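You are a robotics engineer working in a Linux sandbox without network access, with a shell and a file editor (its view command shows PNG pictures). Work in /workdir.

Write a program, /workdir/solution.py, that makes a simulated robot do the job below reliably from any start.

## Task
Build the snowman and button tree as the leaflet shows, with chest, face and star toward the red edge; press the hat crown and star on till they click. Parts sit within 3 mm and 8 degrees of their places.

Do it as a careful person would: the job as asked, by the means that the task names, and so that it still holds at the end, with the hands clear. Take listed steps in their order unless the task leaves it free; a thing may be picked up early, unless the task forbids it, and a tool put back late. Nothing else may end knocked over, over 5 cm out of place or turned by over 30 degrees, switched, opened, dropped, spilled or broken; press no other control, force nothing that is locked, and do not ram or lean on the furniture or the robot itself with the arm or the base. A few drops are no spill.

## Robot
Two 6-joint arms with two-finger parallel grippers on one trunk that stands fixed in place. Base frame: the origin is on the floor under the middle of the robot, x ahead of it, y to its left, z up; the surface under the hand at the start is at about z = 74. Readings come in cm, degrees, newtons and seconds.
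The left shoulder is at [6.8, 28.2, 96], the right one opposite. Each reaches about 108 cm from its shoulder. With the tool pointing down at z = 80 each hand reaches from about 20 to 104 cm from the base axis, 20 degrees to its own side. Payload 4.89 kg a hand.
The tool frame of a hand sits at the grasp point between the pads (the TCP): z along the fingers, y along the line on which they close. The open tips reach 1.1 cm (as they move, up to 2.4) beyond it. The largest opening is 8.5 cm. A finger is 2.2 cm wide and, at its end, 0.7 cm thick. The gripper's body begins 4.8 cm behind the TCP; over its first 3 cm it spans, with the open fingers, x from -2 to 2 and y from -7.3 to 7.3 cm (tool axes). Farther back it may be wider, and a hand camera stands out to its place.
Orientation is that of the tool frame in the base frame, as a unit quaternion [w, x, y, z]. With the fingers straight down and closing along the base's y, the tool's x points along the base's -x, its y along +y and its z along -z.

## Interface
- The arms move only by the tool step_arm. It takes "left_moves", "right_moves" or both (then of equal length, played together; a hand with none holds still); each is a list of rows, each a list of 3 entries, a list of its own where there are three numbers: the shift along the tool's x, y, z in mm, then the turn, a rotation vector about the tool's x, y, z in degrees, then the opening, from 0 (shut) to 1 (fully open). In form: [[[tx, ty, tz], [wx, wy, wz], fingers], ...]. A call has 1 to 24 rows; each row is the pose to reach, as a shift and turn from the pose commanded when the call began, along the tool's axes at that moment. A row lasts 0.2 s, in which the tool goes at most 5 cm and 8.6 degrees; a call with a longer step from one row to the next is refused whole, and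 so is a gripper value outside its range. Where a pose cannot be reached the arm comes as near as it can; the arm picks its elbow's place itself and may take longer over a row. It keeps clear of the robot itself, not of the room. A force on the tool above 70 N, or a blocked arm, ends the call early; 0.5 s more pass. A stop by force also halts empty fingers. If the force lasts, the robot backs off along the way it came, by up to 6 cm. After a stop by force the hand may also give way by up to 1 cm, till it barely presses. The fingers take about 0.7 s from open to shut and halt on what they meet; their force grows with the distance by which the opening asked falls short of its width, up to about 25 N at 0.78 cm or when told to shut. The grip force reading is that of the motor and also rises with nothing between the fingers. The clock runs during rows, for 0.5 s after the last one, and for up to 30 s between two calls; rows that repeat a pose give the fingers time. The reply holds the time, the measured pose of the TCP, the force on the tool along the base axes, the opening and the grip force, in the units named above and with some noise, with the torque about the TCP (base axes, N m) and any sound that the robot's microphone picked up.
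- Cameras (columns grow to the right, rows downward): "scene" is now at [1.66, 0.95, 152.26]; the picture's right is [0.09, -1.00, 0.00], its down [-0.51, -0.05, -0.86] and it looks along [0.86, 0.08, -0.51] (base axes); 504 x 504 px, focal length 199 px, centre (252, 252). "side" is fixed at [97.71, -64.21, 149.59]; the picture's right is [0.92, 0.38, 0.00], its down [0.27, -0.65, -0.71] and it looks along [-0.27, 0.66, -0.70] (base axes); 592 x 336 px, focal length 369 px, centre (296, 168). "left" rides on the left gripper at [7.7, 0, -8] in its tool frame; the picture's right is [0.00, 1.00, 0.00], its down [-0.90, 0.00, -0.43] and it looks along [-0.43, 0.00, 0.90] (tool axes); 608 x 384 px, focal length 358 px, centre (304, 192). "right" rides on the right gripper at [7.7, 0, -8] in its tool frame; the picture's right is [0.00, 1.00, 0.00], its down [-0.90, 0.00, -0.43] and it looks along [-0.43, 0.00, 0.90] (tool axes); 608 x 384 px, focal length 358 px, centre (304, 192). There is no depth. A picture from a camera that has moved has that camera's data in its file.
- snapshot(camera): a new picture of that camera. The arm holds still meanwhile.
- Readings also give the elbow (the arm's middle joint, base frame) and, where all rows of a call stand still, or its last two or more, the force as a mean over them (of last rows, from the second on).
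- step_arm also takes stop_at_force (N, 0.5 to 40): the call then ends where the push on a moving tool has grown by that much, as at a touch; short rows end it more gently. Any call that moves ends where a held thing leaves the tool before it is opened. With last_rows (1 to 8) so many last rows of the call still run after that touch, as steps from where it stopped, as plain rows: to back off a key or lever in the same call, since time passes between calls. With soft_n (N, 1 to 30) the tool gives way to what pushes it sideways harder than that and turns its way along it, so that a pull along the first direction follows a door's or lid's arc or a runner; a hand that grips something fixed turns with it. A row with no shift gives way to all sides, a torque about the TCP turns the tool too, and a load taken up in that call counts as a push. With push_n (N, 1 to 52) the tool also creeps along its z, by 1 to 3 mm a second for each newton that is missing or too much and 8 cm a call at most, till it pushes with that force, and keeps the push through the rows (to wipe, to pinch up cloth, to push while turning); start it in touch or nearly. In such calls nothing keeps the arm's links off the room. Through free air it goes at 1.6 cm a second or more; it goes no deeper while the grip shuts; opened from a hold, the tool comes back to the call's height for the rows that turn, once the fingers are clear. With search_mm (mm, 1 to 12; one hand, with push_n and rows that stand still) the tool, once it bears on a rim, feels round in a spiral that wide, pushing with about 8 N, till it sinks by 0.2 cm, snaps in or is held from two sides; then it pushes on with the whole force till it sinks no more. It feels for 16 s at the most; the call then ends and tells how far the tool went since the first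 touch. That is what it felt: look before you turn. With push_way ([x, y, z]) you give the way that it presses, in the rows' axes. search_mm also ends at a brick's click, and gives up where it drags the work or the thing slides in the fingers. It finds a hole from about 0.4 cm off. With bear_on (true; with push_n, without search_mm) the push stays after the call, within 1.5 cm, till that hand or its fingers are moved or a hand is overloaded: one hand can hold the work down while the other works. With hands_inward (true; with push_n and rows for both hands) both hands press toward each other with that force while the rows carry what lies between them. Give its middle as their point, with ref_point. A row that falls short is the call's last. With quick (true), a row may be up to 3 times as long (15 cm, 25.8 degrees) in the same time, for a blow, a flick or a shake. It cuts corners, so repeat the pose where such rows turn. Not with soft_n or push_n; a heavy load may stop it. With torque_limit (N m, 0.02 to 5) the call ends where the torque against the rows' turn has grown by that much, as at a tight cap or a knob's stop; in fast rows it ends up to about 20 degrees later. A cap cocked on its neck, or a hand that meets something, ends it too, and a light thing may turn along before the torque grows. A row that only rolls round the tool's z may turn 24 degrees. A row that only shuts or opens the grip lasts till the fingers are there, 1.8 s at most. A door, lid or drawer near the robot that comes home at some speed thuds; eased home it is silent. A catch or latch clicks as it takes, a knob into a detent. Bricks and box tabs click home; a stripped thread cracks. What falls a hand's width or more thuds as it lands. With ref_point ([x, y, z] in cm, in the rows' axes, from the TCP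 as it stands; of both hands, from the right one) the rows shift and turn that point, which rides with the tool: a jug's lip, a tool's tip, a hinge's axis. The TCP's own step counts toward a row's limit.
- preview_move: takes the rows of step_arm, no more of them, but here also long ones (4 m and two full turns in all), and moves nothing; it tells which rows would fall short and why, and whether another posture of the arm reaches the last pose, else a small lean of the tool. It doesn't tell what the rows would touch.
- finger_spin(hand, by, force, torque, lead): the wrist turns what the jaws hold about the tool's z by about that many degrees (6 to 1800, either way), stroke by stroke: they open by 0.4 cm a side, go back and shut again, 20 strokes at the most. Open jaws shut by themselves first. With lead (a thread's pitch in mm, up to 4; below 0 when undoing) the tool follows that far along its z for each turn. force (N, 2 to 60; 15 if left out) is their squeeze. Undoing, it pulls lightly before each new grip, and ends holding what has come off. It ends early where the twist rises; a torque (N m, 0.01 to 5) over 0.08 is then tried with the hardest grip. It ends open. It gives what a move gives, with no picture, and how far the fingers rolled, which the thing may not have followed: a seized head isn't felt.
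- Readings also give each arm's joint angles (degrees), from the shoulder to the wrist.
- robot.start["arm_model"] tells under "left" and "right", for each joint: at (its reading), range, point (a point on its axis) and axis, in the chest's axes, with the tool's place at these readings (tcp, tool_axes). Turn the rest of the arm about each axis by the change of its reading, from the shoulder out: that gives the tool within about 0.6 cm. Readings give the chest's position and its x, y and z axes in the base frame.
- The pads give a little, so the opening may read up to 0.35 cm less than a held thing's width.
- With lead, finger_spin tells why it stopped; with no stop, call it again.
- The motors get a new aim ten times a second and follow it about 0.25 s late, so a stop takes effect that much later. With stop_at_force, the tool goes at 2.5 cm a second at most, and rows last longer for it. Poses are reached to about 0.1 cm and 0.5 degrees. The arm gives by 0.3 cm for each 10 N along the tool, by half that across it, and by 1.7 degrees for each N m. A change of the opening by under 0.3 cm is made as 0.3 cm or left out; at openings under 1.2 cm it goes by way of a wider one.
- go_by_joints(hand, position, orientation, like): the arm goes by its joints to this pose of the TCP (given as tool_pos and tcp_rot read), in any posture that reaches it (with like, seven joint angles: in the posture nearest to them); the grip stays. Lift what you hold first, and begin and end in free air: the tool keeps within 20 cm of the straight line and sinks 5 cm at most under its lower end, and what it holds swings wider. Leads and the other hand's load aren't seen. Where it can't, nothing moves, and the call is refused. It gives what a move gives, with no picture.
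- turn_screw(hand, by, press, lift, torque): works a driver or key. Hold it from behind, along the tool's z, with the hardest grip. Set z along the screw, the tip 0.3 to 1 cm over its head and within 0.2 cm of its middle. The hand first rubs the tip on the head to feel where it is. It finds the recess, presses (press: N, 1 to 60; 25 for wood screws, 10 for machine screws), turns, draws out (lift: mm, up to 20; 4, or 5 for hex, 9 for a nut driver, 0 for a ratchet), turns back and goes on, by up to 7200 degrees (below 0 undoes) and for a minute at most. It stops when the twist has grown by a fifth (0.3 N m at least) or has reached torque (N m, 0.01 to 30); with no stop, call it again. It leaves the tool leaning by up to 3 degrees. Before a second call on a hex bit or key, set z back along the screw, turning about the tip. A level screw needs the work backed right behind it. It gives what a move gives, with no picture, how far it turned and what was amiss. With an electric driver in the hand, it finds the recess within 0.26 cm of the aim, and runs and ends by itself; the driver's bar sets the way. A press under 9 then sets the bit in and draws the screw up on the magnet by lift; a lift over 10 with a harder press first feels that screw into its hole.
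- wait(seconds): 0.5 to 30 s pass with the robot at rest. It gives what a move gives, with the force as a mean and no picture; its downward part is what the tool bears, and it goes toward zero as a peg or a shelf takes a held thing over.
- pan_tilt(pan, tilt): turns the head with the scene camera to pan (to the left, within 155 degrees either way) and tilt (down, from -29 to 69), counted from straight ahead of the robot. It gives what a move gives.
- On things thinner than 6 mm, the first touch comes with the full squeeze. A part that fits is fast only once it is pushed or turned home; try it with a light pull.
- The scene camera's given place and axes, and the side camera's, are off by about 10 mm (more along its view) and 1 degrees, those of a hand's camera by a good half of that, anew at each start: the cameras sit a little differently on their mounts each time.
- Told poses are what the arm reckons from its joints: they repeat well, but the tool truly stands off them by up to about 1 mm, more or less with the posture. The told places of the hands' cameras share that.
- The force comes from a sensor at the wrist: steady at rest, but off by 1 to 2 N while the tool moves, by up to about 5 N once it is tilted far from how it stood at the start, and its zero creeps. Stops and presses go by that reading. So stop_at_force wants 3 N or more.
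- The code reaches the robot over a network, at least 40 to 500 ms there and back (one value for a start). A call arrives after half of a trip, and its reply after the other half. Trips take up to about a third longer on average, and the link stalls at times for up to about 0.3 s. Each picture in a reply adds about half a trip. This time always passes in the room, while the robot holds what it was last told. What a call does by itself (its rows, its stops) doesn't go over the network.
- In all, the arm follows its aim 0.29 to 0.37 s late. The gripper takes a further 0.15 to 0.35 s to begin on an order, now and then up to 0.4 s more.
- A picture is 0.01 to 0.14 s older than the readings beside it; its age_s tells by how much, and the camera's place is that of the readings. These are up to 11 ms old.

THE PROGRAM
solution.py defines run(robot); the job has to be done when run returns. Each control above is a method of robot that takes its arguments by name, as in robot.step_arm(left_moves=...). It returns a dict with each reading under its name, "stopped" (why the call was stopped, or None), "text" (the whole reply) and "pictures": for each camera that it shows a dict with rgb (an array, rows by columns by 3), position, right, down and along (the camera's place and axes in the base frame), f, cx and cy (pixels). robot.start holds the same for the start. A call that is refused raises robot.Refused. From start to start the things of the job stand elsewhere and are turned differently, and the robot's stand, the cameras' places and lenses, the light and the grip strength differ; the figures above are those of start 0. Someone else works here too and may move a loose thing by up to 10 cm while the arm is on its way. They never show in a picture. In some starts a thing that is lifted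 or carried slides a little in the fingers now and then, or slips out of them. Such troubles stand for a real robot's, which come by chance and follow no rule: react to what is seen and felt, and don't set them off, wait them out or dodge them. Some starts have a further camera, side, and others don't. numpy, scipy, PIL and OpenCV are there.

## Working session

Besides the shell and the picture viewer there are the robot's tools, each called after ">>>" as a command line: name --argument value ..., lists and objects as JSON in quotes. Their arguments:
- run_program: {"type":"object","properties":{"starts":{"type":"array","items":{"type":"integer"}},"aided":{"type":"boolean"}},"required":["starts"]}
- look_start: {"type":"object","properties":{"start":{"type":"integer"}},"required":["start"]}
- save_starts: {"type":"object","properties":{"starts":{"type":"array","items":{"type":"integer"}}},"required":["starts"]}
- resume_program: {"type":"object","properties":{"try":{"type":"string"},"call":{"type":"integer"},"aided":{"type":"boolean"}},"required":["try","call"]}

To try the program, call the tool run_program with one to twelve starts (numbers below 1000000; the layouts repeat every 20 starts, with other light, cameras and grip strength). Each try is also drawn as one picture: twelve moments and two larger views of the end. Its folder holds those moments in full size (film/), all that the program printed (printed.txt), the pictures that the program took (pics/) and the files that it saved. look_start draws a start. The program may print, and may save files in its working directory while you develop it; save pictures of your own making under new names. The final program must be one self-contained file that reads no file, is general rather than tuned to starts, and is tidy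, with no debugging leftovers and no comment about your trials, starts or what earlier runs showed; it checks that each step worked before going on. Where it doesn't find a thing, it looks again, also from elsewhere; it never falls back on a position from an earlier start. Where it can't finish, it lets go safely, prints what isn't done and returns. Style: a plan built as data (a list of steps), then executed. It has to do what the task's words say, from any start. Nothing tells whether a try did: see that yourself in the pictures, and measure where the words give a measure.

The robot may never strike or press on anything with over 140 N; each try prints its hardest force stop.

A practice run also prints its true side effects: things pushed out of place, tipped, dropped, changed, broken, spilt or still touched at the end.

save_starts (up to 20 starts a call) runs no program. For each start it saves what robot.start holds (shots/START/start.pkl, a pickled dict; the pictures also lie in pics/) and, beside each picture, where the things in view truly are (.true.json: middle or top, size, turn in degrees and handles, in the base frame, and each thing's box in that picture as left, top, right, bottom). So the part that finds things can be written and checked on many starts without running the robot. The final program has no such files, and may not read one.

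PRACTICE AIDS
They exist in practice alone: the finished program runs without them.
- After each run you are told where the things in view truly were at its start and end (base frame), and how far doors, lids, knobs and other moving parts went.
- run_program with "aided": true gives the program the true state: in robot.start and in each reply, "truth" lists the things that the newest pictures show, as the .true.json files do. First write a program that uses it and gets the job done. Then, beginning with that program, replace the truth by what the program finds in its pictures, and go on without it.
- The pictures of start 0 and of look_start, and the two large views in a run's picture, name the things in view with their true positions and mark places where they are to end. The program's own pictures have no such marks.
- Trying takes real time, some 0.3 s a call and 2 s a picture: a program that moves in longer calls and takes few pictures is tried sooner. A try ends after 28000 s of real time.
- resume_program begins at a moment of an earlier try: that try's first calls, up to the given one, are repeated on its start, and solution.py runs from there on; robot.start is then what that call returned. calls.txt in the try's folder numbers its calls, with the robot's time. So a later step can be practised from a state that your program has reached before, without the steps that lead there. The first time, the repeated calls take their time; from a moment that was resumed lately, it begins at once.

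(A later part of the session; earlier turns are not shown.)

```bash
cd /workdir && cat src/b_things.py src/e_scene.py
```

```text
# ---------------------------------------------------------------- the things of the job

# A convex piece of one colour. A hollow one is a hole with that colour round it.
Piece = namedtuple("Piece", "colour points faces hollow", defaults=[False])


def solid(colour, points):
    hull = ConvexHull(points)
    return Piece(colour, hull.points[hull.vertices], np.unique(hull.equations.round(4), axis=0))


def mark(colour, points):
    """A flat patch of colour on a solid."""
    return Piece(colour, np.array(points, float), None)


def box(xs, ys, zs):
    return np.array(list(product(xs, ys, zs)), float)


def lathe(profile, count=32):
    """A round body about z from its (radius, height) profile."""
    angles = np.arange(count) * 2 * np.pi / count
    return np.array([(r * np.cos(a), r * np.sin(a), z) for r, z in profile for a in angles])


def disc(width, height, rounding):
    foot = [(width / 2 - rounding * inward, rounding * up) for inward, up in ((1, 0), (0.3, 0.3), (0, 1))]
    return lathe(foot + [(r, height - z) for r, z in foot])


def ball(width, height):
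    return lathe([(np.sqrt(width ** 2 / 4 - z ** 2), z + height / 2) for z in np.linspace(-height / 2, height / 2, 11)])


def stick(start, end, start_radius, end_radius):
    along = np.subtract(end, start)
    pose = shift(*start)
    pose[:3, :3] = Rotation.align_vectors([along], [[0, 0, 1]])[0].as_matrix()
    return apply(pose, lathe([(start_radius, 0), (end_radius, norm(along))], 10))


def finger_reach(gap):
    """How far the finger tips reach beyond the tool's origin at this opening."""
    return 2.4 - 5.715 * (1 - np.sqrt(1 - (gap / 11.43 - 0.109) ** 2))


def finger_blocks(gap):
    """Convex blocks round both fingers, in the tool frame."""
    tip, inner = finger_reach(gap), gap / 2
    pad = np.r_[box((-1.1, 1.1), (inner, inner + 0.75), [tip]),
                box((-1.1, 1.1), (inner, inner + 1.45), (tip - 0.6, tip - 3.75))]
    link = np.r_[box((-1.4, 1.4), (inner + 0.5, inner + 1.9), [tip - 3.2]),
                 box((-1.9, 1.9), (inner + 0.5, inner + 3.2), [tip - 4.6]),
                 box((-1.9, 1.9), (0.6, max(inner + 3.2, 6.0)), [-7.5])]
    return [block * [1, side, 1] for block in (pad, link) for side in (1, -1)]


def hand_blocks(gap):
    """Convex blocks round the whole gripper with its camera, in the tool frame."""
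    camera = [(x, y, z) for x, z in ((6.4, -9.4), (8.6, -8.3), (10, -10.4), (7.6, -11.7)) for y in (-2.1, 2.1)]
    return finger_blocks(gap) + [
        box((-2.2, 2.2), (-3.8, 3.8), (-4.8, -10.3)), lathe([(3.9, -10.3), (4.2, -20)], 12), np.array(camera),
        box((3, 7.6), (-1.5, 1.5), (-11.2, -12.8)), box((-5.7, -2.8), (-2.5, 2.5), (-8.3, -12.1))]


def skin(blocks, spacing):
    """Points spread over the faces of convex blocks."""
    points = [np.vstack(blocks)]
    for block in blocks:
        for corners in block[ConvexHull(block).simplices]:
            count = int(norm(corners - np.roll(corners, 1, 0), axis=1).max() / spacing) + 1
            shares = np.array([(i, j, count - i - j) for i in range(count + 1) for j in range(count + 1 - i)])
            points.append(shares @ corners / count)
    points = np.vstack(points)
    _, kept = np.unique((points / spacing * 1.3).round(), axis=0, return_index=True)
    return np.vstack([*blocks, points[kept]])


@lru_cache(maxsize=None)
def hand_points(gap):
    return skin(hand_blocks(gap), 0.6)


# A grip is a tool pose in the part's frame, the part's width between the pads, a cost, how much
# higher it may be taken, and whether it is firm enough to fit the part with.
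Grip = namedtuple("Grip", "tool width cost leeway firm", defaults=[True])
Post = namedtuple("Post", "x y top")
# period: the turn after which a part looks the same. rests: the ways in which it can lie, upright first.
# details: further outlines that show while it is held.
Part = namedtuple("Part", "shape height period rests grips details", defaults=[[]])
Furnishing = namedtuple("Furnishing", "patch shape bulk yaws twins margin")

UPRIGHT = np.eye(4)
LEANS = {33: 0.0, 42: 0.4, 22: 0.8, 52: 1.5}
ALL_ROUND = range(0, 360, 10)


def grips_on(width, low, headings=ALL_ROUND, leans=LEANS, rest=UPRIGHT, centre=(0, 0, 0), cost=0.0, leeway=0.7):
    """Grips with level jaws on a resting part, the pads' lowest corner this low over the ground.

    The tool leans, so that a rod coming up through the part passes in front of the palm.
    """
    x, y, _ = apply(rest, centre)
    return [Grip(inv(rest) @ shift(x, y, low) @ turn(Z, heading) @ shift(0.15 * np.sign(lean)) @ facing(0, lean)
                 @ shift(1.1 * np.sign(lean), 0, -finger_reach(width)), width, cost + extra, leeway)
            for heading in headings for lean, extra in leans.items()]


def ring(colour, width, height, rounding=0.15, low=0.15):
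    grips = grips_on(width, low, leeway=0.5 * height - low)
    return Part([solid(colour, disc(width, height, rounding))], height, 0, [UPRIGHT], grips)


def snowy(width, height, period, trimmings, grips):
    hole = Piece("white", lathe([(0.57, height + 0.01)]), None, hollow=True)
    return Part([solid("white", ball(width, height)), *trimmings], height, period, [UPRIGHT], grips, [hole])


def chest():
    arms = [solid("twig", stick((2 * side, 0, 2.17), (4.25 * side, 0, 3.12), 0.17, 0.17)) for side in (1, -1)]
    grips = [grip for slant in (0, 12, -12, 24, -24)
             for grip in grips_on(4.5, 1.0, (slant, slant + 180), cost=abs(slant) / 60)]
    return snowy(4.55, 3.7, 360, arms, grips)


def head():
    nose = solid("orange", stick((0, -1.6, 1.45), (0, -3.25, 1.45), 0.31, 0.06))
    grips = [grip for slant in (0, 12, -12, 24, -24, 36, -36)
             for grip in grips_on(3.6, 0.6, (slant + 90, slant - 90), cost=abs(slant) / 90)]
    return snowy(3.63, 3.0, 360, [nose], grips)


def gift():
    ribbons = [mark("yellow", box((-x, x), (-y, y), [2.42])) for x, y in ((0.22, 1.3), (1.3, 0.22))]
    return Part([solid("purple", box((-1.315, 1.315), (-1.315, 1.315), (0, 2.4))), *ribbons], 2.4, 90, [UPRIGHT],
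                grips_on(2.6, 0.5, range(0, 360, 90)))


def star():
    kite = [(0, 0), (-0.54, 0.74), (0, 2.1), (0.54, 0.74)]
    point = np.array([(x, y, z) for x, z in kite for y in (-0.58, 0.58)])
    shape = [solid("yellow", apply(shift(z=2.86) @ turn(Y, 72 * k), point)) for k in range(5)]
    lying = shift(0, 2.6, 0.95) @ turn(X, 95)
    steep = {45: 0.2, 38: 0.4, 55: 0.4, -45: 0.6, -38: 0.6, 0: 2}
    flat = {0: 0, 22: 0, 35: 0}
    by_points = grips_on(4.0, 0.15, (90, -90), steep, lying, (0, 0, 3.51), leeway=0.3)
    by_ends = grips_on(4.96, 0.15, (0, 180), flat, lying, (0, 0, 2.48), cost=2)
    by_stem = grips_on(1.8, 0.15, (90, -90), {0: 0}, lying, (0, 0, -0.1), cost=3)
    askew = [grip for side in (1, -1)
             for grip in grips_on(4.5, 0.15, (40 * side, 40 * side + 180), flat, lying, (0.55 * side, 0, 1.75), cost=4)]
    loose = [grip._replace(tool=turn(Z, face) @ grip.tool, firm=False)
             for grip in by_points + by_ends + by_stem + askew for face in (0, 180)]
    return Part(shape + [solid("yellow", disc(1.7, 2.05, 0.12))], 4.96, 180, [UPRIGHT, lying],
                grips_on(1.2, 2.35, (0, 180)) + loose)


PARTS = {
    "trunk": ring("brown", 2.22, 2.2, low=0.3), "gift": gift(), "snowball": snowy(5.45, 4.4, 0, [], grips_on(5.4, 1.3)),
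    "chest": chest(), "scarf": ring("red", 4.03, 1.0, 0.25), "head": head(), "hat brim": ring("dark", 4.24, 0.9),
    "hat band": ring("pink", 2.74, 0.9), "hat crown": ring("dark", 2.6, 2.0, low=0.3), "star": star(),
    **{f"{size} {colour} button": ring(colour, width, 1.1, 0.25)
       for colour, widths in (("green", (5.45, 4.54, 3.63, 2.72)), ("teal", (4.97, 4.07, 3.16, 2.26)))
       for size, width in zip(("widest", "large", "medium", "small"), widths)},
}

# How a tall part may lie after a fall: its further rests, the turns about its middle that hardly change its
# outline, and the signs that tell those apart. Signs are points by colour; a pit is darker than its surroundings.
Fall = namedtuple("Fall", "rests twins signs")
END_FOR_END = turn(X, np.array([0, 180]))
ANY_FACE_UP = np.array([turn(Z, yaw) @ turn(X, tilt) for yaw in range(0, 360, 90) for tilt in (0, 90, 180)])


def lowest(shape, pose):
    return min(apply(pose, piece.points)[:, 2].min() for piece in shape)


def holes(*heights):
    return lathe([(0.25, z) for z in heights], 5)


def fall(name, twins, **signs):
    """Without twins, the part is a ball that may lie at any tilt."""
    part = PARTS[name]
    turns = [turn(X, 90) @ turn(Z, roll) for roll in range(0, part.period or 1, 90)] + [turn(X, 180)]
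    centred = [turned @ shift(z=-part.height / 2) for turned in turns]
    rests = [shift(z=-lowest(part.shape[:1], pose)) @ pose for pose in centred]
    return Fall([rest for rest in rests if lowest(part.shape, rest) > -0.1], twins, signs)


FALLS = {
    "trunk": fall("trunk", END_FOR_END),
    "hat crown": fall("hat crown", END_FOR_END, pit=holes(0)),
    "gift": fall("gift", ANY_FACE_UP, pit=holes(0), yellow=lathe([(1.32, 0.6), (1.32, 1.8), (0.7, 2.4)], 4)),
    "snowball": fall("snowball", None, pit=holes(0, 4.4)),
    "chest": fall("chest", None, twig=np.r_[box((-3, 3), [0], [2.6]), box((-3.8, 3.8), [0], [2.93])],
                  pit=np.r_[holes(0, 3.7), box([0], [-2.1], (0.93, 2.8)), [(0, -2.3, 1.87)]]),
    "head": fall("head", None, orange=box([0], (-2.1, -2.6), [1.45]),
                 pit=np.r_[holes(0, 3), box((-0.71, 0.71), [-1.6], (2.05, 2.13))]),
}

# In the board's frame the red edge lies toward -y, and so does the front of every part.
BOARD_TOP, TRAY_FLOOR, TRAY_RIM = 2.0, 0.5, 1.25
POSTS = {"long rod": Post(-5.6, 1.2, 17.2), "short rod": Post(5.6, 1.2, 14.4), "square peg": Post(0, -2.8, 3.3)}


def rod(length):
    """A rod with its tapered tip at the origin."""
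    return lathe([(0.4, -length), (0.4, -0.35), (0.21, 0)], 16)


ROD_TIP = [solid("wood", rod(1.6)), solid(None, lathe([(0.9, -1.3), (0.9, -1.2)], 8))]


def board():
    slab = box((-10, 10), (-5.5, 5.5), (0, BOARD_TOP))
    rods = [rod(top - BOARD_TOP) + [x, y, top] for x, y, top in (POSTS["long rod"], POSTS["short rod"])]
    x, y, top = POSTS["square peg"]
    shape = [mark("white", box((-10, 10), (-5.5, 5.5), [BOARD_TOP + 0.01])),
             mark("red", box((-9.8, 9.8), (-5.3, -4.7), [BOARD_TOP + 0.02])),
             *[solid("wood", points) for points in rods], solid(None, slab)]
    peg = box((x - 0.45, x + 0.45), (y - 0.45, y + 0.45), (0, top))
    return Furnishing(shape[0], shape, [slab, peg, *[points + [0, 0, 0.8] for points in rods]], (0, 180), (0, 180), 0.2)


def tray(colour, pegs=()):
    xs, ys = (-14.45, 14.45), (-13.35, 13.35)
    rims = [box((x, x - 0.4 * np.sign(x)), ys, [TRAY_RIM]) for x in xs]
    rims += [box(xs, (y, y - 0.4 * np.sign(y)), [TRAY_RIM]) for y in ys]
    bulk = [box(xs, ys, [TRAY_FLOOR]), *rims, *[lathe([(0.4, TRAY_FLOOR + 1)], 8) + [x, y, 0] for x, y in pegs]]
    return Furnishing(mark(colour, box(xs, ys, [TRAY_RIM])), [solid(colour, box(xs, ys, (0, TRAY_RIM)))],
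                      bulk, (0, 90), (0, 90), 0.15)


def leaflet():
    face = mark("paper", apply(turn(Y, -62), box((0, 29.7), (-21, 21), [0])))
    steps = [box((0.53 * z, 18), (-21, 21), [z + 2]) for z in range(0, 26, 2)]
    return Furnishing(face, [face], steps, (-27, 28), (0,), 1.2)


# The tan tray has a peg for the star; it is allowed for in both corners in which it can be.
FURNISHINGS = {"board": board(), "blue tray": tray("blue"), "tan tray": tray("tan", [(9.2, -8.5), (-9.2, 8.5)]),
               "leaflet": leaflet()}

# ---------------------------------------------------------------- the scene

WORK_AREA = np.array([[30.0, -60.0], [120.0, 60.0]])
# A wall stands to the left: the arm keeps within this bound at first, then within so far of the blue tray's middle.
LEFT_BOUND, TRAY_TO_BOUND = 53.0, 29.5
FLOORS = {"board": BOARD_TOP, "blue tray": TRAY_FLOOR, "tan tray": TRAY_FLOOR}
LEAFLET_FOOT = box((1, 9, 17), np.arange(-18, 19, 6), [0])
CELL, MAP_CORNER, MAP_SIZE = 0.2, np.array([0.0, -90.0]), (750, 900)


def grid(xs, ys, z, yaws):
    x, y, yaw = np.array(list(product(xs, ys, yaws))).T
    return shift(x, y, z) @ turn(Z, yaw)


def screens(shape, pose):
    """The solids of a shape in another frame, without their colours: they only hide things."""
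    solids = [piece for piece in shape if piece.faces is not None]
    return [Piece(None, apply(pose, piece.points), piece.faces @ inv(pose)) for piece in solids]


def middle_of(name, pose):
    return apply(pose, (0, 0, PARTS[name].height / 2))


def toppled(name, pose):
    return name in FALLS and tilt_of(pose) > 20


def sureness(found):
    return found.support * found.points / (found.points + 4)


class Scene:
    """Where things are believed to be, and how they are found in views."""

    def __init__(self, table):
        self.table = table
        self.left_bound = LEFT_BOUND
        self.poses = {}
        self.built = {}
        self.fallen = set()
        self.missed = {name: [] for name in PARTS}

    def pose(self, name):
        return self.poses["board"] @ self.built[name] if name in self.built else self.poses[name]

    def parts(self):
        return [name for name in PARTS if name in self.built and "board" in self.poses or name in self.poses]

    def ground(self, point):
        """The height of what a loose part rests on there."""
        tops = [self.pose(name)[2, 3] + PARTS[name].height for name in self.built
                if norm(self.pose(name)[:2, 3] - point[:2]) < 1.2]
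        if tops:
            return max(tops)
        floors = [rise for name, rise in FLOORS.items() if name in self.poses and self.covers(name, point)]
        return self.table + max(floors, default=0)

    def covers(self, name, points):
        """Which of the points lie over the board or over a tray."""
        return np.all(abs(apply(inv(self.poses[name]), points)[..., :2]) < FURNISHINGS[name].bulk[0].max(0)[:2], -1)

    def forget(self, name):
        """Notes that a loose part is not where it was believed to be."""
        self.missed[name].append(middle_of(name, self.poses.pop(name)))

    def shape(self, name):
        if name == "board":
            return FURNISHINGS[name].shape + [
                piece for part, pose in self.built.items() for piece in screens(PARTS[part].shape, pose)]
        return (PARTS.get(name) or FURNISHINGS[name]).shape

    def unexplained(self, view, sought):
        """The pixels that show neither the fingers, the leaflet nor a known part other than those sought."""
        covered = np.zeros(view.free.shape, np.uint8)
        for name in self.parts() + ["leaflet"] * ("leaflet" in self.poses):
            if name not in sought:
                for piece in self.shape(name):
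                    fill(covered, view.project(apply(self.pose(name), piece.points)), 1)
        return view.free & (covered == 0)

    def find_furnishing(self, name, views):
        """Looks for the board, a tray or the leaflet, all over the views or round its former place, and notes it."""
        patch, (first, last) = FURNISHINGS[name].patch, FURNISHINGS[name].yaws
        coarse = grid(*[np.arange(*span, 3.0) for span in WORK_AREA.T], self.table, np.arange(first, last, 9))
        if name in self.poses:
            coarse = coarse[norm(coarse[:, :2, 3] - self.poses[name][:2, 3], axis=1) < 14]
        elif name == "leaflet":
            for other in set(FLOORS) & set(self.poses):
                coarse = coarse[~self.covers(other, apply(coarse, LEAFLET_FOOT)).any(1)]
        scores, rated = scan(views, patch, coarse, 1.8), []
        for _ in range(3):
            rough = coarse[np.argmax(scores)]
            scores[norm(coarse[:, :2, 3] - rough[:2, 3], axis=1) < 5] = -1
            for twin in FURNISHINGS[name].twins:
                fine = rough @ grid(np.arange(-3, 3.1, 0.6), np.arange(-3, 3.1, 0.6), 0, np.arange(-10, 11, 2) + twin)
                contrast = scan(views, patch, fine, 0.8)
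                found = fit(views, self.shape(name), fine[np.argmax(contrast)], [2, 2, 0, 0, 0, 5],
                            reaches=(14, 10, 7, 5, 4), slack=4)
                rated.append((contrast.max() * found.support, found))
        rating, best = max(rated, key=lambda item: item[0])
        DEBUG and print('   ', name, [(round(r, 2), round(f.support, 2), f.points) for r, f in rated[:3]])
        if rating > 0.06 and best.support > 0.5:
            self.poses[name] = best.pose

    def resting_poses(self, name, point):
        part = PARTS[name]
        spot = shift(point[0], point[1], self.ground(point))
        poses = []
        for rest in part.rests + (FALLS[name].rests if name in self.fallen else []):
            yaws = range(0, max(part.period, 1), 5) if rest is UPRIGHT else ALL_ROUND
            poses += [spot @ turn(Z, yaw) @ rest for yaw in yaws]
        return poses

    def settle(self, name, views, pose):
        """Fits a loose part that rests on the ground."""
        part = PARTS[name]
        rocks = 2 if tilt_of(pose) > 20 else 0
        play = [1, 1, 0.03, rocks, rocks, 8 if part.period or rocks else 0]
        slack = max(0.1 * views[0].scale_at(pose[:3, 3]), 1.3)
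        for reaches in ((7, 5), (4, 3)):
            pose = shift(z=self.ground(middle_of(name, pose)) - lowest(part.shape, pose)) @ pose
            found = fit(views, part.shape, pose, play, shift(*middle_of(name, pose)), reaches, slack)
            pose = found.pose
        return found

    def attitude(self, name, views, pose):
        """How a fallen part lies, from views all round it and a pose that is right but for its twins."""
        part, (_, twins, signs) = PARTS[name], FALLS[name]
        pose = fit(views, part.shape[:1], pose, [1, 1, 1, 0, 0, 0], reaches=(12, 8, 5, 3)).pose
        centre = middle_of(name, pose)
        if twins is None:
            rolls = range(0, part.period or 1, 9)
            yaw, tilt, roll = np.array(list(product(range(0, 360, 9), [0, *range(36, 145, 9), 180], rolls))).T
            turned = shift(*centre) @ turn(Z, yaw) @ turn(X, tilt) @ turn(Z, roll)
        else:
            turned = pose @ shift(z=part.height / 2) @ twins
        poses = turned @ shift(z=-part.height / 2)
        scores = sum(rate_signs(view, signs, poses, centre) for view in views) - tilt_of(poses) / 1000
        DEBUG and print('   attitude', name, tilt_of(poses[np.argmax(scores)]).round(), 'score', scores.max().round(1), 'other end', scores[poses[:, :3, 2] @ poses[np.argmax(scores), :3, 2] < -0.8].max(initial=-99).round(1))
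        return self.settle(name, views, poses[np.argmax(scores)]).pose

    def face_front(self, name, views, pose):
        return pose @ turn(Z, 180) if name == "chest" and not shows_front(views, PARTS[name].shape, pose) else pose

    def sight(self, name, view, point, radius, free):
        """The part as one view shows it near a point: how sure that is, and its pose."""
        score, pose = match(view, PARTS[name].shape, self.resting_poses(name, point), radius, free)
        if score < 0.12:
            return 0.0, pose
        found = self.settle(name, [view], pose)
        return sureness(found) * min(1, 0.6 + score), found.pose

    def find_parts(self, names, views):
        """Looks all over the views for these parts and notes them; for a missing part a faint sighting will do."""
        sightings = []
        for view in views:
            free = self.unexplained(view, names)
            for name in names:
                core = PARTS[name].shape[0]
                radius = max(np.ptp(core.points[:, 0]) / 2, 1.3)
                for point in blobs(view, core.colour, radius, free, self.table + 1.3, 5):
                    if np.all((point[:2] > WORK_AREA[0]) & (point[:2] < WORK_AREA[1])):
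                        sure, pose = self.sight(name, view, point, 1.5, free)
                        sightings.append((name, sure, pose, middle_of(name, pose), view))
        rated = []
        for name, sure, pose, centre, _ in sightings:
            alike = [(other, view) for its, other, _, at, view in sightings if its == name and norm(at - centre) < 0.8]
            rated.append((sure + 0.3 * sum(max(other - 0.6, 0) for other, _ in alike), name, sure, pose, centre))
        found = {}
        for _, name, sure, pose, centre in sorted(rated, key=lambda item: -item[0]):
            if name in found or any(norm(centre - other) < 1.8 for other in found.values()):
                continue
            if sure > 0.62 or sure > 0.35 and name not in self.poses and self.unclaimed(name, centre):
                found[name] = centre
                self.poses[name] = self.face_front(name, views, pose)
        for name in set(names) & set(self.poses) - set(found):
            if any(norm(middle_of(name, self.poses[name]) - centre) < 1.8 for centre in found.values()):
                del self.poses[name]
        return found

    def unclaimed(self, name, point):
        """Whether no known part lies at the point, and this one has not been missed there."""
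        taken = [middle_of(other, self.pose(other)) for other in self.parts()] + self.missed[name]
        return all(norm(point - other) > 2.5 for other in taken)

    def refit(self, name, views):
        """The fit of a furnishing near where it was."""
        found = fit(views, self.shape(name), self.poses[name], [1, 1, 0, 0, 0, 3], reaches=(10, 6, 4, 3, 2), slack=2)
        DEBUG and print('   track', name, round(found.support, 2), found.points, six_of(inv(self.poses[name]) @ found.pose)[[0, 1, 5]].round(2))
        return found

    def track(self, name, views):
        """Follows a furnishing that has hardly moved. Tells whether it is there; None if out of sight."""
        if name not in self.poses:
            return False
        found = self.refit(name, views)
        if found.points < 60:
            return None
        # The board's long edges still fit when it has been moved along them.
        there = bool(found.support > (0.8 if name == "board" else 0.6))
        if there:
            self.poses[name] = found.pose
        return there

    def terrain(self, margin, without=None):
        """A map of how high things stand, each widened by the margin."""
        blocks = [(apply(pose, block), FURNISHINGS[name].margin + margin)
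                  for name, pose in self.poses.items() if name in FURNISHINGS for block in FURNISHINGS[name].bulk]
        blocks += [(apply(self.pose(name), piece.points), 0.2 + margin)
                   for name in self.parts() if name != without for piece in PARTS[name].shape]
        heights = np.full(MAP_SIZE[::-1], self.table, np.float32)
        for points, wider in sorted(blocks, key=lambda block: block[0][:, 2].max()):
            corners = cv2.convexHull(((points[:, :2] - MAP_CORNER) / CELL).round().astype(np.int32))
            cv2.fillConvexPoly(heights, corners, float(points[:, 2].max()))
            cv2.polylines(heights, [corners], True, float(points[:, 2].max()), int(2 * wider / CELL + 0.5))
        heights[int((self.left_bound - MAP_CORNER[1]) / CELL):] = 300
        return heights
```

```bash
cd /workdir && for s in 1300 1303 1304; do echo "== $s"; grep -E "^[a-zA-Z]|attitude|setback|put down|take |make room" runs/036_start$s/dbg.txt | cut -c1-130; done
```

```text
== 1300
hat crown 88.9
   take hat crown left cost 0.1 heading -90.0 lean 33.0 2.6 4.2
LOST hat crown the hat crown is no longer under the fingers
gift 131.7
   take gift left cost 0.0 heading -90.0 lean 33.0 2.6 4.2
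   attitude gift 86.0 score 4.9 other end 2.8
   take gift left cost 2.1 heading 199.0 lean -42.0 2.63 3.4299999999999997
   put down [65.5 -0.3 76.3] -30.0 180.0 0.05410295126266647
   attitude gift 178.0 score 14.1 other end -4.3
   take gift left cost 0.3 heading 239.0 lean -42.0 2.63 4.23
   put down [65.5 -3.3 76.3] 60.0 180.0 0
   attitude gift 179.0 score 13.6 other end -5.0
   take gift right cost 0.6 heading -30.0 lean 42.0 2.63 4.23
   put down [64.4  4.8 75.2] 60.0 90.0 0
   attitude gift 90.0 score 6.3 other end 1.8
   take gift right cost 0.4 heading -210.0 lean 42.0 2.63 4.23
   put down [65.5 -1.8 76.3] 150.0 180.0 0.006262674121489911
   attitude gift 177.0 score 13.9 other end -4.5
   take gift left cost 0.4 heading -119.0 lean 42.0 2.63 4.23
   put down [66.5  4.8 75.2] -60.0 90.0 0
   attitude gift 92.0 score 5.2 other end 1.8
   take gift left cost 1.3 heading -150.0 lean 42.0 2.63 4.23
   put down [65.5  5.7 73.9] -120.0 0.0 0.026972687632454043
   attitude gift 0.0 score 5.0 other end 1.8
   take gift left cost 0.4 heading 60.0 lean 33.0 2.6 4.2
   put down [65.5  5.7 73.9] 60.0 0.0 0
OK gift 8
snowball 523.4
   take snowball left cost 0.1 heading -240.0 lean 33.0 5.4 7.0
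   attitude snowball 0.0 score 14.0 other end 13.8
   take snowball left cost 0.3 heading -230.0 lean 33.0 5.4 7.0
   put down [65.5 -1.8 73.9] -30.0 0.0 0
OK snowball 1
head 600.9
   take head left cost 0.2 heading -168.0 lean 33.0 3.6 5.2
   attitude head 0.0 score 21.1 other end 17.7
   take head left cost 1.7 heading -157.0 lean 33.0 3.6 5.2
   put down [71.5 32.7 74.4] -60.0 0.0 0
OK head 1
chest 684.8
   take chest left cost 0.0 heading -90.0 lean 33.0 4.5 6.1
   attitude chest 0.0 score 18.1 other end 17.0
   take chest left cost 1.0 heading -216.0 lean 33.0 4.5 6.1
   put down [81.9 25.2 74.4] 150.0 0.0 0
OK chest 2
trunk 787.5
   take trunk left cost 0.4 heading -250.0 lean 33.0 2.22 3.8200000000000003
   attitude trunk 89.0 score -0.1 other end -0.1
   take trunk right cost 1.4 heading 216.0 lean -42.0 2.22 3.8200000000000003
   put down [71.4 10.2 73.9] -120.0 0.0 0.061098028363250026
   attitude trunk 0.0 score -0.0 other end -0.2
   take trunk right cost 0.3 heading -229.0 lean 33.0 2.22 3.8200000000000003
   put down [ 80.4 -16.8  74.4] 60.0 0.0 0
OK trunk 3
== 1303
head 85.2
   take head left cost 0.1 heading -0.0 lean 33.0 3.6 5.2
   attitude head 0.0 score 20.3 other end 16.0
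   take head left cost 0.3 heading 24.0 lean 33.0 3.6 5.2
   put down [65.9 23.6 74.4] -60.0 0.0 0
OK head 1
snowball 197.1
   take snowball left cost 0.1 heading 50.0 lean 33.0 5.4 7.0
   attitude snowball 0.0 score 14.0 other end 13.8
   take snowball left cost 0.2 heading -110.0 lean 33.0 5.4 7.0
   put down [71.9 32.6 74.4] 0.0 0.0 0
OK snowball 2
hat crown 276.6
   take hat crown left cost 0.1 heading -120.0 lean 33.0 2.6 4.2
   attitude hat crown 85.0 score 3.4 other end 2.9
   take hat crown left cost 0.4 heading -219.0 lean 20.0 2.6 4.2
   put down [62.9 -3.9 75.2] 0.0 90.0 0
   attitude hat crown 90.0 score 4.3 other end 3.6
   take hat crown right cost 0.5 heading -269.0 lean 52.0 2.6 4.2
   put down [62.9 -4.9 73.9] 30.0 0.0 0.15639199021048283
   attitude hat crown 0.0 score -0.0 other end -1.5
   take hat crown right cost 0.2 heading -249.0 lean 33.0 2.6 4.2
   put down [62.9 -4.9 73.9] 30.0 0.0 0
OK hat crown 4
gift 462.3
   take gift left cost 0.1 heading -0.0 lean 33.0 2.6 4.2
   attitude gift 179.0 score 11.7 other end -6.8
   take gift left cost 0.5 heading 179.0 lean -42.0 2.63 4.23
   put down [82.4 12.8 75.2] 0.0 90.0 0
   attitude gift 89.0 score 5.9 other end 1.4
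   take gift left cost 0.4 heading -270.0 lean 42.0 2.63 4.23
   put down [82.4 11.6 76.3] 60.0 180.0 0.00990408976783215
   attitude gift 179.0 score 13.0 other end -5.6
   take gift left cost 0.1 heading 241.0 lean -0.0 2.63 4.23
   put down [82.4 11.6 76.3] 60.0 180.0 0
   attitude gift 179.0 score 12.9 other end -5.7
   take gift left cost 0.4 heading 150.0 lean -42.0 2.63 4.23
   put down [82.4 11.6 76.3] 60.0 180.0 0
   attitude gift 179.0 score 12.8 other end -5.8
   take gift left cost 0.4 heading 151.0 lean -0.0 2.63 4.23
   put down [82.4 11.6 76.3] 60.0 180.0 0
   attitude gift 179.0 score 13.1 other end -5.4
   take gift left cost 0.1 heading -31.0 lean -0.0 2.63 4.23
   put down [82.4 11.6 76.3] 60.0 180.0 0
   attitude gift 179.0 score 12.9 other end -5.6
   take gift left cost 0.5 heading -210.0 lean 42.0 2.63 4.23
   put down [82.4 11.6 76.3] 60.0 180.0 0
   attitude gift 179.0 score 13.2 other end -5.3
   take gift left cost 1.3 heading -120.0 lean 20.0 2.63 4.23
   put down [82.4 11.6 76.3] -30.0 180.0 0
LOST gift the gift could not be taken
== 1304
chest 95.3
   take chest left cost 0.1 heading -86.0 lean 33.0 4.5 6.1
   attitude chest 45.0 score 14.8 other end 12.5
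   take chest left cost 0.0 heading -66.0 lean -20.0 4.55 6.15
   put down [43.6 -6.3 74. ] -120.0 0.0 0
   attitude chest 0.0 score 20.3 other end 18.1
   take chest left cost 0.6 heading 72.0 lean 33.0 4.5 6.1
   put down [43.6 -6.3 74. ] -120.0 0.0 0
OK chest 3
trunk 284.9
   take trunk right cost 0.0 heading -50.0 lean 33.0 2.22 3.8200000000000003
   attitude trunk 89.0 score -0.1 other end -0.1
   take trunk right cost 2.6 heading 44.0 lean 42.0 2.22 3.8200000000000003
   put down [ 55.6 -22.8  74.5] 180.0 0.0 0.12679696633073262
   attitude trunk 0.0 score -0.0 other end -0.2
   take trunk right cost 0.2 heading 70.0 lean 33.0 2.22 3.8200000000000003
   put down [ 55.6 -22.8  74.5] 30.0 0.0 0
OK trunk 3
gift 417.5
   take gift left cost 0.1 heading 4.0 lean 33.0 2.6 4.2
   attitude gift 179.0 score 11.9 other end -6.5
   take gift left cost 0.7 heading -187.0 lean 20.0 2.63 4.23
   put down [61.6 19.2 76.9] 60.0 180.0 0
   attitude gift 180.0 score 12.4 other end -5.9
   take gift left cost 0.2 heading 61.0 lean -0.0 2.63 4.23
   put down [61.6 19.2 76.9] 60.0 180.0 0
   attitude gift 179.0 score 12.8 other end -5.6
   take gift left cost 0.0 heading -29.0 lean -20.0 2.63 4.23
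   put down [61.6 19.2 76.9] 60.0 180.0 0
   attitude gift 180.0 score 12.6 other end -5.7
   take gift left cost 0.4 heading 241.0 lean -42.0 2.63 4.23
   put down [61.6 19.2 76.9] 60.0 180.0 0.03220894960005012
   attitude gift 177.0 score 12.3 other end -6.1
   take gift left cost 0.3 heading -119.0 lean 42.0 2.63 4.23
   put down [61.6 19.2 76.9] 60.0 180.0 0.028855471714879857
   attitude gift 179.0 score 12.6 other end -5.8
   take gift left cost 2.4 heading 151.0 lean -42.0 2.63 4.23
   put down [44.2  5.2 75.3] -30.0 90.0 0
   attitude gift 93.0 score 6.0 other end 2.6
   take gift right cost 3.0 heading 240.0 lean -42.0 2.63 4.23
   put down [43.6  4.2 74. ] 0.0 0.0 0.03633706843345692
   attitude gift 1.0 score 9.1 other end 5.2
   take gift left cost 0.4 heading -270.0 lean 34.0 2.6 4.2
   put down [43.6  4.2 74. ] -90.0 0.0 0
OK gift 9
```

```bash
cd /workdir && cat src/f_plan.py rv.py; sed -n '/def rate_signs/,/^def /p' src/c_vision.py
```

```text
# ---------------------------------------------------------------- planning

LIFT_LEVEL, TRAVEL_LEVEL = 9.0, 23.0
DRAG_LEANS = (0, 30)
LINK_RADIUS = 6.5
LINK_SKIN = np.array([(x, y, -np.sqrt(LINK_RADIUS ** 2 - x ** 2 - y ** 2))
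                      for x, y in product(np.arange(-6.4, 6.5, 0.8), repeat=2) if np.hypot(x, y) < LINK_RADIUS])
Pick = namedtuple("Pick", "cost arm grip opening tool cramped")
Place = namedtuple("Place", "cost part tool short")
# A way to move a part: the pick, and where it is put down first if that grip cannot bring it to its goal.
Transfer = namedtuple("Transfer", "cost pick stages", defaults=[None])


def parking(arm):
    return shift(PARKED_AT, -PARKED_AT * arm.sign, arm.base[2] + 12) @ facing(0, 0)


def raised(pose, level):
    return shift(z=np.maximum(level - pose[..., 2, 3], 0)) @ pose


def height_under(heights, points):
    column, row = np.clip((points[:, :2] - MAP_CORNER) / CELL + 0.5, 0, np.subtract(MAP_SIZE, 1)).astype(int).T
    return heights[row, column]


def room(arm, heights, tool, gap, load=np.zeros((0, 3))):
    """How far a hand at this pose could sink before it, its arm or its load touches something."""
    joints = arm.joints(tool)
    if np.isnan(joints).any():
        return -np.inf
    elbow, first, second, third, _ = (link[:3, 3] for link in arm.links(joints))
    centres = [first + (elbow - first) * part for part in (0, 0.2, 0.4)]
    centres += [(first + second) / 2, second, third, third + 6 * tool[:3, 2]]
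    points = np.vstack([apply(tool, hand_points(round(gap, 1))), apply(tool, load), *(c + LINK_SKIN for c in centres)])
    idle = parking(arm)[:3, 3] * [1, -1, 1] - [2, 0, 7]
    if np.any((norm(points[:, :2] - idle[:2], axis=1) < 13) & (points[:, 2] > idle[2])):
        return -np.inf
    return (points[:, 2] - height_under(heights, points)).min()


def effort(arm, tools, level, start):
    """The cost of going from one tool pose to others, by way of this level."""
    turning = np.nan_to_num(abs(arm.joints(tools) - arm.joints(start)), nan=90).max(-1) / 200
    across = np.maximum(tools[..., 1, 3] * arm.sign - 10, 0) / 15
    return arm.strain(tools) + arm.strain(raised(tools, level)) + turning + across


def turning_grips(name, pose):
    """Grips for standing a toppled part up: about across its axis, on its narrow sides, clear of its trimmings."""
    body, *trimmings = [piece.points for piece in PARTS[name].shape if piece.faces is not None]
    narrowest, grips = np.ptp(body[:, 0]), []
    along = yaw_of(pose if tilt_of(pose) > 160 else pose @ turn(Y, -90))
    for heading, lean in product(range(0, 360, 15), (-52, -42, -20, 0, 20, 42, 52)):
        tool = inv(pose) @ shift(*middle_of(name, pose)) @ facing(along + heading, lean)
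        width = np.ptp(body @ tool[:3, 1])
        others = apply(inv(tool), np.vstack([np.zeros((0, 3)), *trimmings]))
        in_the_way = (abs(others[:, 0]) < 1.4) & (abs(others[:, 1]) > width / 2) & (others[:, 2] < width / 5 + 0.3)
        if width < narrowest + 0.15 and abs(tool[2, 1]) < 0.72 and not in_the_way.any():
            tool = tool @ shift(z=width / 5 - finger_reach(width))
            grips.append(Grip(tool, narrowest, abs(tool[2, 1]), width / 10, firm=False))
    return grips


def plan_picks(scene, arms, name, pose, spoilt=()):
    """The ways to take a part lying at this pose; grips that are tight, high or near spoilt ones cost more."""
    grips = turning_grips(name, pose) if toppled(name, pose) else PARTS[name].grips
    tools = pose @ np.reshape([grip.tool for grip in grips], (-1, 4, 4))
    wide, tight = scene.terrain(0.5, name), scene.terrain(0, name)
    picks = []
    for arm in arms:
        costs = effort(arm, tools, scene.table + LIFT_LEVEL, arm.aim)
        costs += np.minimum(arm.strain(raised(tools, scene.table + TRAVEL_LEVEL)), 2)
        for grip, tool, cost in zip(grips, tools, costs):
            if not np.isfinite(cost) or abs(tool[2, 1]) > 0.15 or tool[2, 2] > -0.45:
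                continue
            tool = level_jaws(tool, middle_of(name, pose))
            failed, ways = sum(apart(other, tool)[1] < 25 for other in spoilt), []
            for terrain, spare, extra in ((wide, 1.6, 0), (tight, 1.6, 0.8), (tight, 0.8, 1.5)):
                lift = max(0.1 - min(room(arm, terrain, tool, gap) for gap in (grip.width + spare, grip.width)), 0)
                if lift <= grip.leeway:
                    higher = grip._replace(tool=inv(pose) @ shift(z=lift) @ pose @ grip.tool)
                    risk = extra + 4 * lift + 14 * lift ** 2 + 2 * failed
                    ways.append(Pick(cost + grip.cost + risk, arm, higher, grip.width + spare, shift(z=lift) @ tool,
                                     cramped=risk > 1.4 and not PARTS[name].period))
                if lift == 0:
                    break
            picks += sorted(ways, key=lambda pick: pick.cost)[:1]
    return sorted(picks, key=lambda pick: pick.cost)


def firm(picks):
    return [pick for pick in picks if pick.grip.firm]


def level_jaws(tool, pivot):
    """The tool turned about the pivot until its jaws close horizontally."""
    axis = np.cross(tool[:3, 1], (0, 0, 1))
    angle = -np.degrees(np.arcsin(tool[2, 1]))
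    return shift(*pivot) @ nudge(np.r_[0, 0, 0, axis / norm(axis) * angle]) @ shift(*-pivot) @ tool


def plan_place(scene, heights, arm, start, grip, goals, may_fall):
    """The cheapest way to bring a gripped part to one of its goal poses, or None.

    A part on a rod may be let go short of its place, where the hand can follow no deeper.
    """
    tools, best = goals @ grip.tool, None
    costs = effort(arm, tools, scene.table + TRAVEL_LEVEL, start) + np.where(tools[:, 2, 2] < -0.4, 0, np.inf)
    for k in np.argsort(costs):
        if not np.isfinite(costs[k]) or best and costs[k] > best.cost - 0.5 * best.short:
            break
        short = max(0.05 - min(room(arm, heights, tools[k], grip.width + spare) for spare in (0, 1.2)), 0)
        if short <= may_fall and (best is None or costs[k] + 0.5 * short < best.cost):
            best = Place(costs[k] + 0.5 * short, goals[k], shift(z=short) @ tools[k], short)
    return best


def plan_transfer(scene, name, picks, goals, may_fall):
    """The cheapest way to bring the part to a goal with one of these picks, or None."""
    heights, best, hopeless = scene.terrain(0, name), None, set()
    for pick in picks:
        if best and pick.cost > best.cost:
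            break
        # Grips that differ only by a turn about a round part's axis are of one kind.
        kind = (pick.arm, *(goals @ pick.grip.tool).mean(0).round(1).ravel())
        place = kind not in hopeless and plan_place(scene, heights, pick.arm, pick.tool, pick.grip, goals, may_fall)
        if not place:
            hopeless.add(kind)
        elif best is None or pick.cost + place.cost < best.cost:
            best = Transfer(pick.cost + place.cost, pick)
    return best


def free_spots(scene, name, near):
    """Clear, level places on the trays and the table to put a part down, the handiest first."""
    heights = scene.terrain(0.3, name)
    around = np.vstack([lathe([(r, 0) for r in np.arange(0, 4.6, 0.5)], 24)])
    seen = [scene.poses[other][:2, 3] for other in ("blue tray", "tan tray", "board") if other in scene.poses]
    low, high = np.min(seen, 0) - 9, np.max(seen, 0) + 9
    spots = [np.array([x, y, 0]) for x in np.arange(low[0], high[0], 1.5) for y in np.arange(low[1], high[1], 1.5)]
    rated = []
    for spot in spots:
        spot[2] = scene.ground(spot)
        if spot[2] < scene.table + 1 and np.all(abs(height_under(heights, around + spot) - spot[2]) < 0.1):
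            cluttered = np.mean(height_under(heights, 2.5 * around + spot) > spot[2] + 1)
            on_table = spot[2] == scene.table
            rated.append((abs(spot[0] - 58) / 20 + norm(spot[:2] - near[:2]) / 40 + 8 * cluttered + on_table, spot))
    chosen = []
    for _, spot in sorted(rated, key=lambda item: item[0]):
        if len(chosen) < 3 and all(norm(spot - other) > 7 for other in chosen):
            chosen.append(spot)
    return chosen


def aside(scene, name, pose):
    """Resting poses on free spots for a part that stands or lies as in this pose."""
    rest = min(PARTS[name].rests, key=lambda rest: abs(tilt_of(rest) - tilt_of(pose)))
    return np.array([shift(*spot) @ turn(Z, yaw) @ rest
                     for spot in free_spots(scene, name, pose[:3, 3]) for yaw in range(0, 360, 30)]).reshape(-1, 4, 4)


def plan_staging(scene, arms, name, picks, goals, may_fall):
    """The cheapest way to put a part down elsewhere, at best so that a new grip can place it, or None."""
    ways, yaws = [], turn(Z, np.arange(0, 360, 30))
    for spot in free_spots(scene, name, scene.poses[name][:3, 3]):
        for rest, turns in product(PARTS[name].rests, yaws[:, None] if PARTS[name].period else [yaws]):
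            stages = shift(*spot) @ turns @ rest
            first = plan_transfer(scene, name, picks[:40], stages, 0.3)
            if first:
                second = plan_transfer(scene, name, firm(plan_picks(scene, arms, name, stages[0])), goals, may_fall)
                ways.append(Transfer(first.cost + (second.cost if second else 4.5), first.pick, stages))
        if any(way.cost < 3 for way in ways):
            break
    return min(ways, key=lambda way: way.cost, default=None)


def plan_righting(scene, name, picks):
    """How to put a toppled part down on a free spot, as near to upright as one turn allows. Or None."""
    spots = free_spots(scene, name, scene.poses[name][:3, 3])
    for rest in [UPRIGHT] + FALLS[name].rests:
        stages = np.reshape([shift(*spot) @ turn(Z, np.arange(0, 360, 30)) @ rest for spot in spots], (-1, 4, 4))
        way = spots and plan_transfer(scene, name, picks, stages, 0.4)
        if way:
            return way._replace(stages=stages)
    return None


def plan_drag(scene, arm, name):
    """How the shut finger tips can drag a flat part into the open: their pose on its top and their way. Or None."""
    pose, heights = scene.poses[name], scene.terrain(0, name)
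    points = np.vstack([apply(pose, piece.points) for piece in PARTS[name].shape])
    centre, ground, top = middle_of(name, pose), points[:, 2].min(), points[:, 2].max()
    foot, around = centre + 0.85 * (points - centre), centre + lathe([(r, 0) for r in np.arange(1, 5.5, 0.3)])
    ways = [way for way in lathe([(3, 0)], 24)
            if all(np.all(abs(height_under(heights, foot + way * share) - ground) < 0.2) for share in (0.4, 0.7, 1))]
    if top - ground > 1.9 or not ways:
        return None
    way = min(ways, key=lambda way: np.mean(height_under(heights, around + way) > ground + 0.2))
    heading, lean = np.array(list(product(range(0, 360, 15), DRAG_LEANS))).T
    tools = shift(*centre[:2], top) @ facing(heading, lean) @ shift(1.1 * np.sign(lean), 0, -finger_reach(0))
    costs = effort(arm, tools, scene.table + LIFT_LEVEL, arm.aim) + lean / 30
    for k in np.argsort(costs):
        if np.isfinite(costs[k]) and all(room(arm, heights, shift(*way * share) @ tools[k], 0) > 0 for share in (0, 1)):
            return tools[k], way
    return None


def plan_view(scene, arm, target, distance, heading, lean, level=0.0, load=np.zeros((0, 3))):
    """A free tool pose from which the camera looks at the target, as near as may be to the one asked for."""
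    heights = scene.terrain(1.0)
    farther, turned, leaned = np.array(list(product((0, -4, 5, 11), range(-180, 180, 15), range(-48, 25, 8)))).T
    tools = facing(heading + turned, np.clip(lean + leaned, -20, 45))
    eyes = tools @ CAMERA
    tools[:, :3, 3] = target - (distance + farther)[:, None] * eyes[:, :3, 2] - eyes[:, :3, 3]
    costs = abs(farther) / 6 + abs(turned) / 90 + abs(leaned) / 25 + 0.5 * arm.strain(tools)
    costs += 0.3 * arm.strain(raised(tools, scene.table + TRAVEL_LEVEL)) + np.where(tools[:, 2, 3] < level, np.inf, 0)
    for k in np.argsort(costs):
        if np.isfinite(costs[k]) and room(arm, heights, tools[k], arm.opening, load) > 1.5:
            return tools[k]
    return None


def plan_path(scene, arm, goal, gap, load, low):
    """Tool poses to the goal: straight if it is near, else up, across and down. None if there is no way.

    With low, the hand stays close over the table where it has plenty of room there.
    """
    distance, angle = apart(arm.aim, goal)
    if distance < 9 and angle < 30:
        heights, path = scene.terrain(0.3), arm.line(arm.aim, goal, 2.0)
        if all(room(arm, heights, pose, gap, load) > 0.5 for pose in path):
            return path + [goal]
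    levels = [LIFT_LEVEL, LIFT_LEVEL + 5] * low + [TRAVEL_LEVEL + rise for rise in (0, 4, 8, 14)]
    for level in levels:
        heights, ends = scene.terrain(1.5 if level >= TRAVEL_LEVEL else 3), []
        for pose in (arm.aim, goal):
            higher = raised(pose, scene.table + level - np.arange(40))
            ends.append(next((up for up, cost in zip(higher, arm.strain(higher)) if np.isfinite(cost)), pose))
        if np.isnan(arm.joints(np.array(ends))).any():
            continue
        swing = arm.swing(*ends)
        least = min(1.0, *(room(arm, heights, end, gap, load) for end in ends)) if level == levels[-1] else 1.0
        if all(room(arm, heights, pose, gap, load) >= least for pose in swing):
            up = arm.line(arm.aim, ends[0]) + [ends[0]] if apart(arm.aim, ends[0])[0] > 0.3 else []
            down = [ends[1]] + arm.line(ends[1], goal) if apart(goal, ends[1])[0] > 0.3 else []
            return up + swing + down + [goal]
    return None
from dev import *
def load(run,keep=lambda d:True):
    f=glob.glob(f'/workdir/runs/{run}*/views.pkl')[0] if '_' in run else glob.glob(f'/workdir/runs/*_start{run}/views.pkl')[-1]
    L=pickle.load(open(f,'rb'));arms={s:Arm(fr,s) for s in('left','right')};out=[]
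    for s,a in arms.items():
        S=[cv2.imdecode(d['pic']['png'],1) for d in L[:10] if d['side']==s and d['tag']=='survey']
        a.table_colour=table_colour(S) if S and f.split('/')[-2]<'023' else [e for e in L if e['side']==s][-1]['gains']
    for k,d in enumerate(L):
        d['k']=k
        if not keep(d): continue
        a=arms[d['side']];a.mount=[e for e in L if e['side']==d['side']][-1]['mount'];a.gap=d['gap']
        p=dict(d['pic']);p['rgb']=cv2.imdecode(p.pop('png'),1);d['rgb']=p['rgb']
        d['view']=View(p,a);s=Scene(d['table']);s.poses=dict(d['poses']);s.built=dict(d['built']);d['scene']=s;out.append(d)
    return out
def items(d):
    s=d['scene'];it=[(s.shape(n),p) for n,p in s.poses.items()]
    if 'board' in s.poses: it+=[(PARTS[n].shape,s.pose(n)) for n in s.built]
    if d['held']: it.append((PARTS[d['held']].shape,d['view'].tool@inv(d['grip'][0])))
    return it
if __name__=='__main__':
    L=load(sys.argv[1])
    if len(sys.argv)==2:
        print(' | '.join(f"{k} {d['tag']} c{d['call']}" for k,d in enumerate(L)))
    else:
        ks=eval(sys.argv[2]);raw=len(sys.argv)>3 and 'r' in sys.argv[3]
        mont([L[k]['rgb'][...,::-1] if raw else draw(L[k]['view'],items(L[k])) for k in ks],2 if len(ks)<7 else 3,1 if len(ks)<7 else .75,'v/a.png',[f"{k} {L[k]['tag']}" for k in ks])
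def rate_signs(view, signs, poses, centre):
    """For each pose of a part with its middle at the centre: how well the signs that face the camera show."""
    size = int(1.5 * view.scale_at(centre)) | 1
    pits = cv2.morphologyEx(np.log(view.rgb.mean(2) + 0.03), cv2.MORPH_BLACKHAT, np.ones((size, size), np.uint8))
    total = np.zeros(len(poses))
    for colour, points in signs.items():
        like = np.minimum(pits / 0.35, 1) if colour == "pit" else view.likeness(colour)
        spots = apply(poses, points)
        outward, back = spots - centre, view.pose[:3, 3] - spots
        cosines = (outward * back).sum(2) / norm(outward, axis=2) / norm(back, axis=2)
        shown = cv2.remap(like * view.free, view.project(spots).astype(np.float32), None, cv2.INTER_LINEAR)
        total += (np.clip(3 * cosines, 0, 1) * (shown - 0.3)).sum(1)
    return total


def shows_front(views, shape, pose):
```

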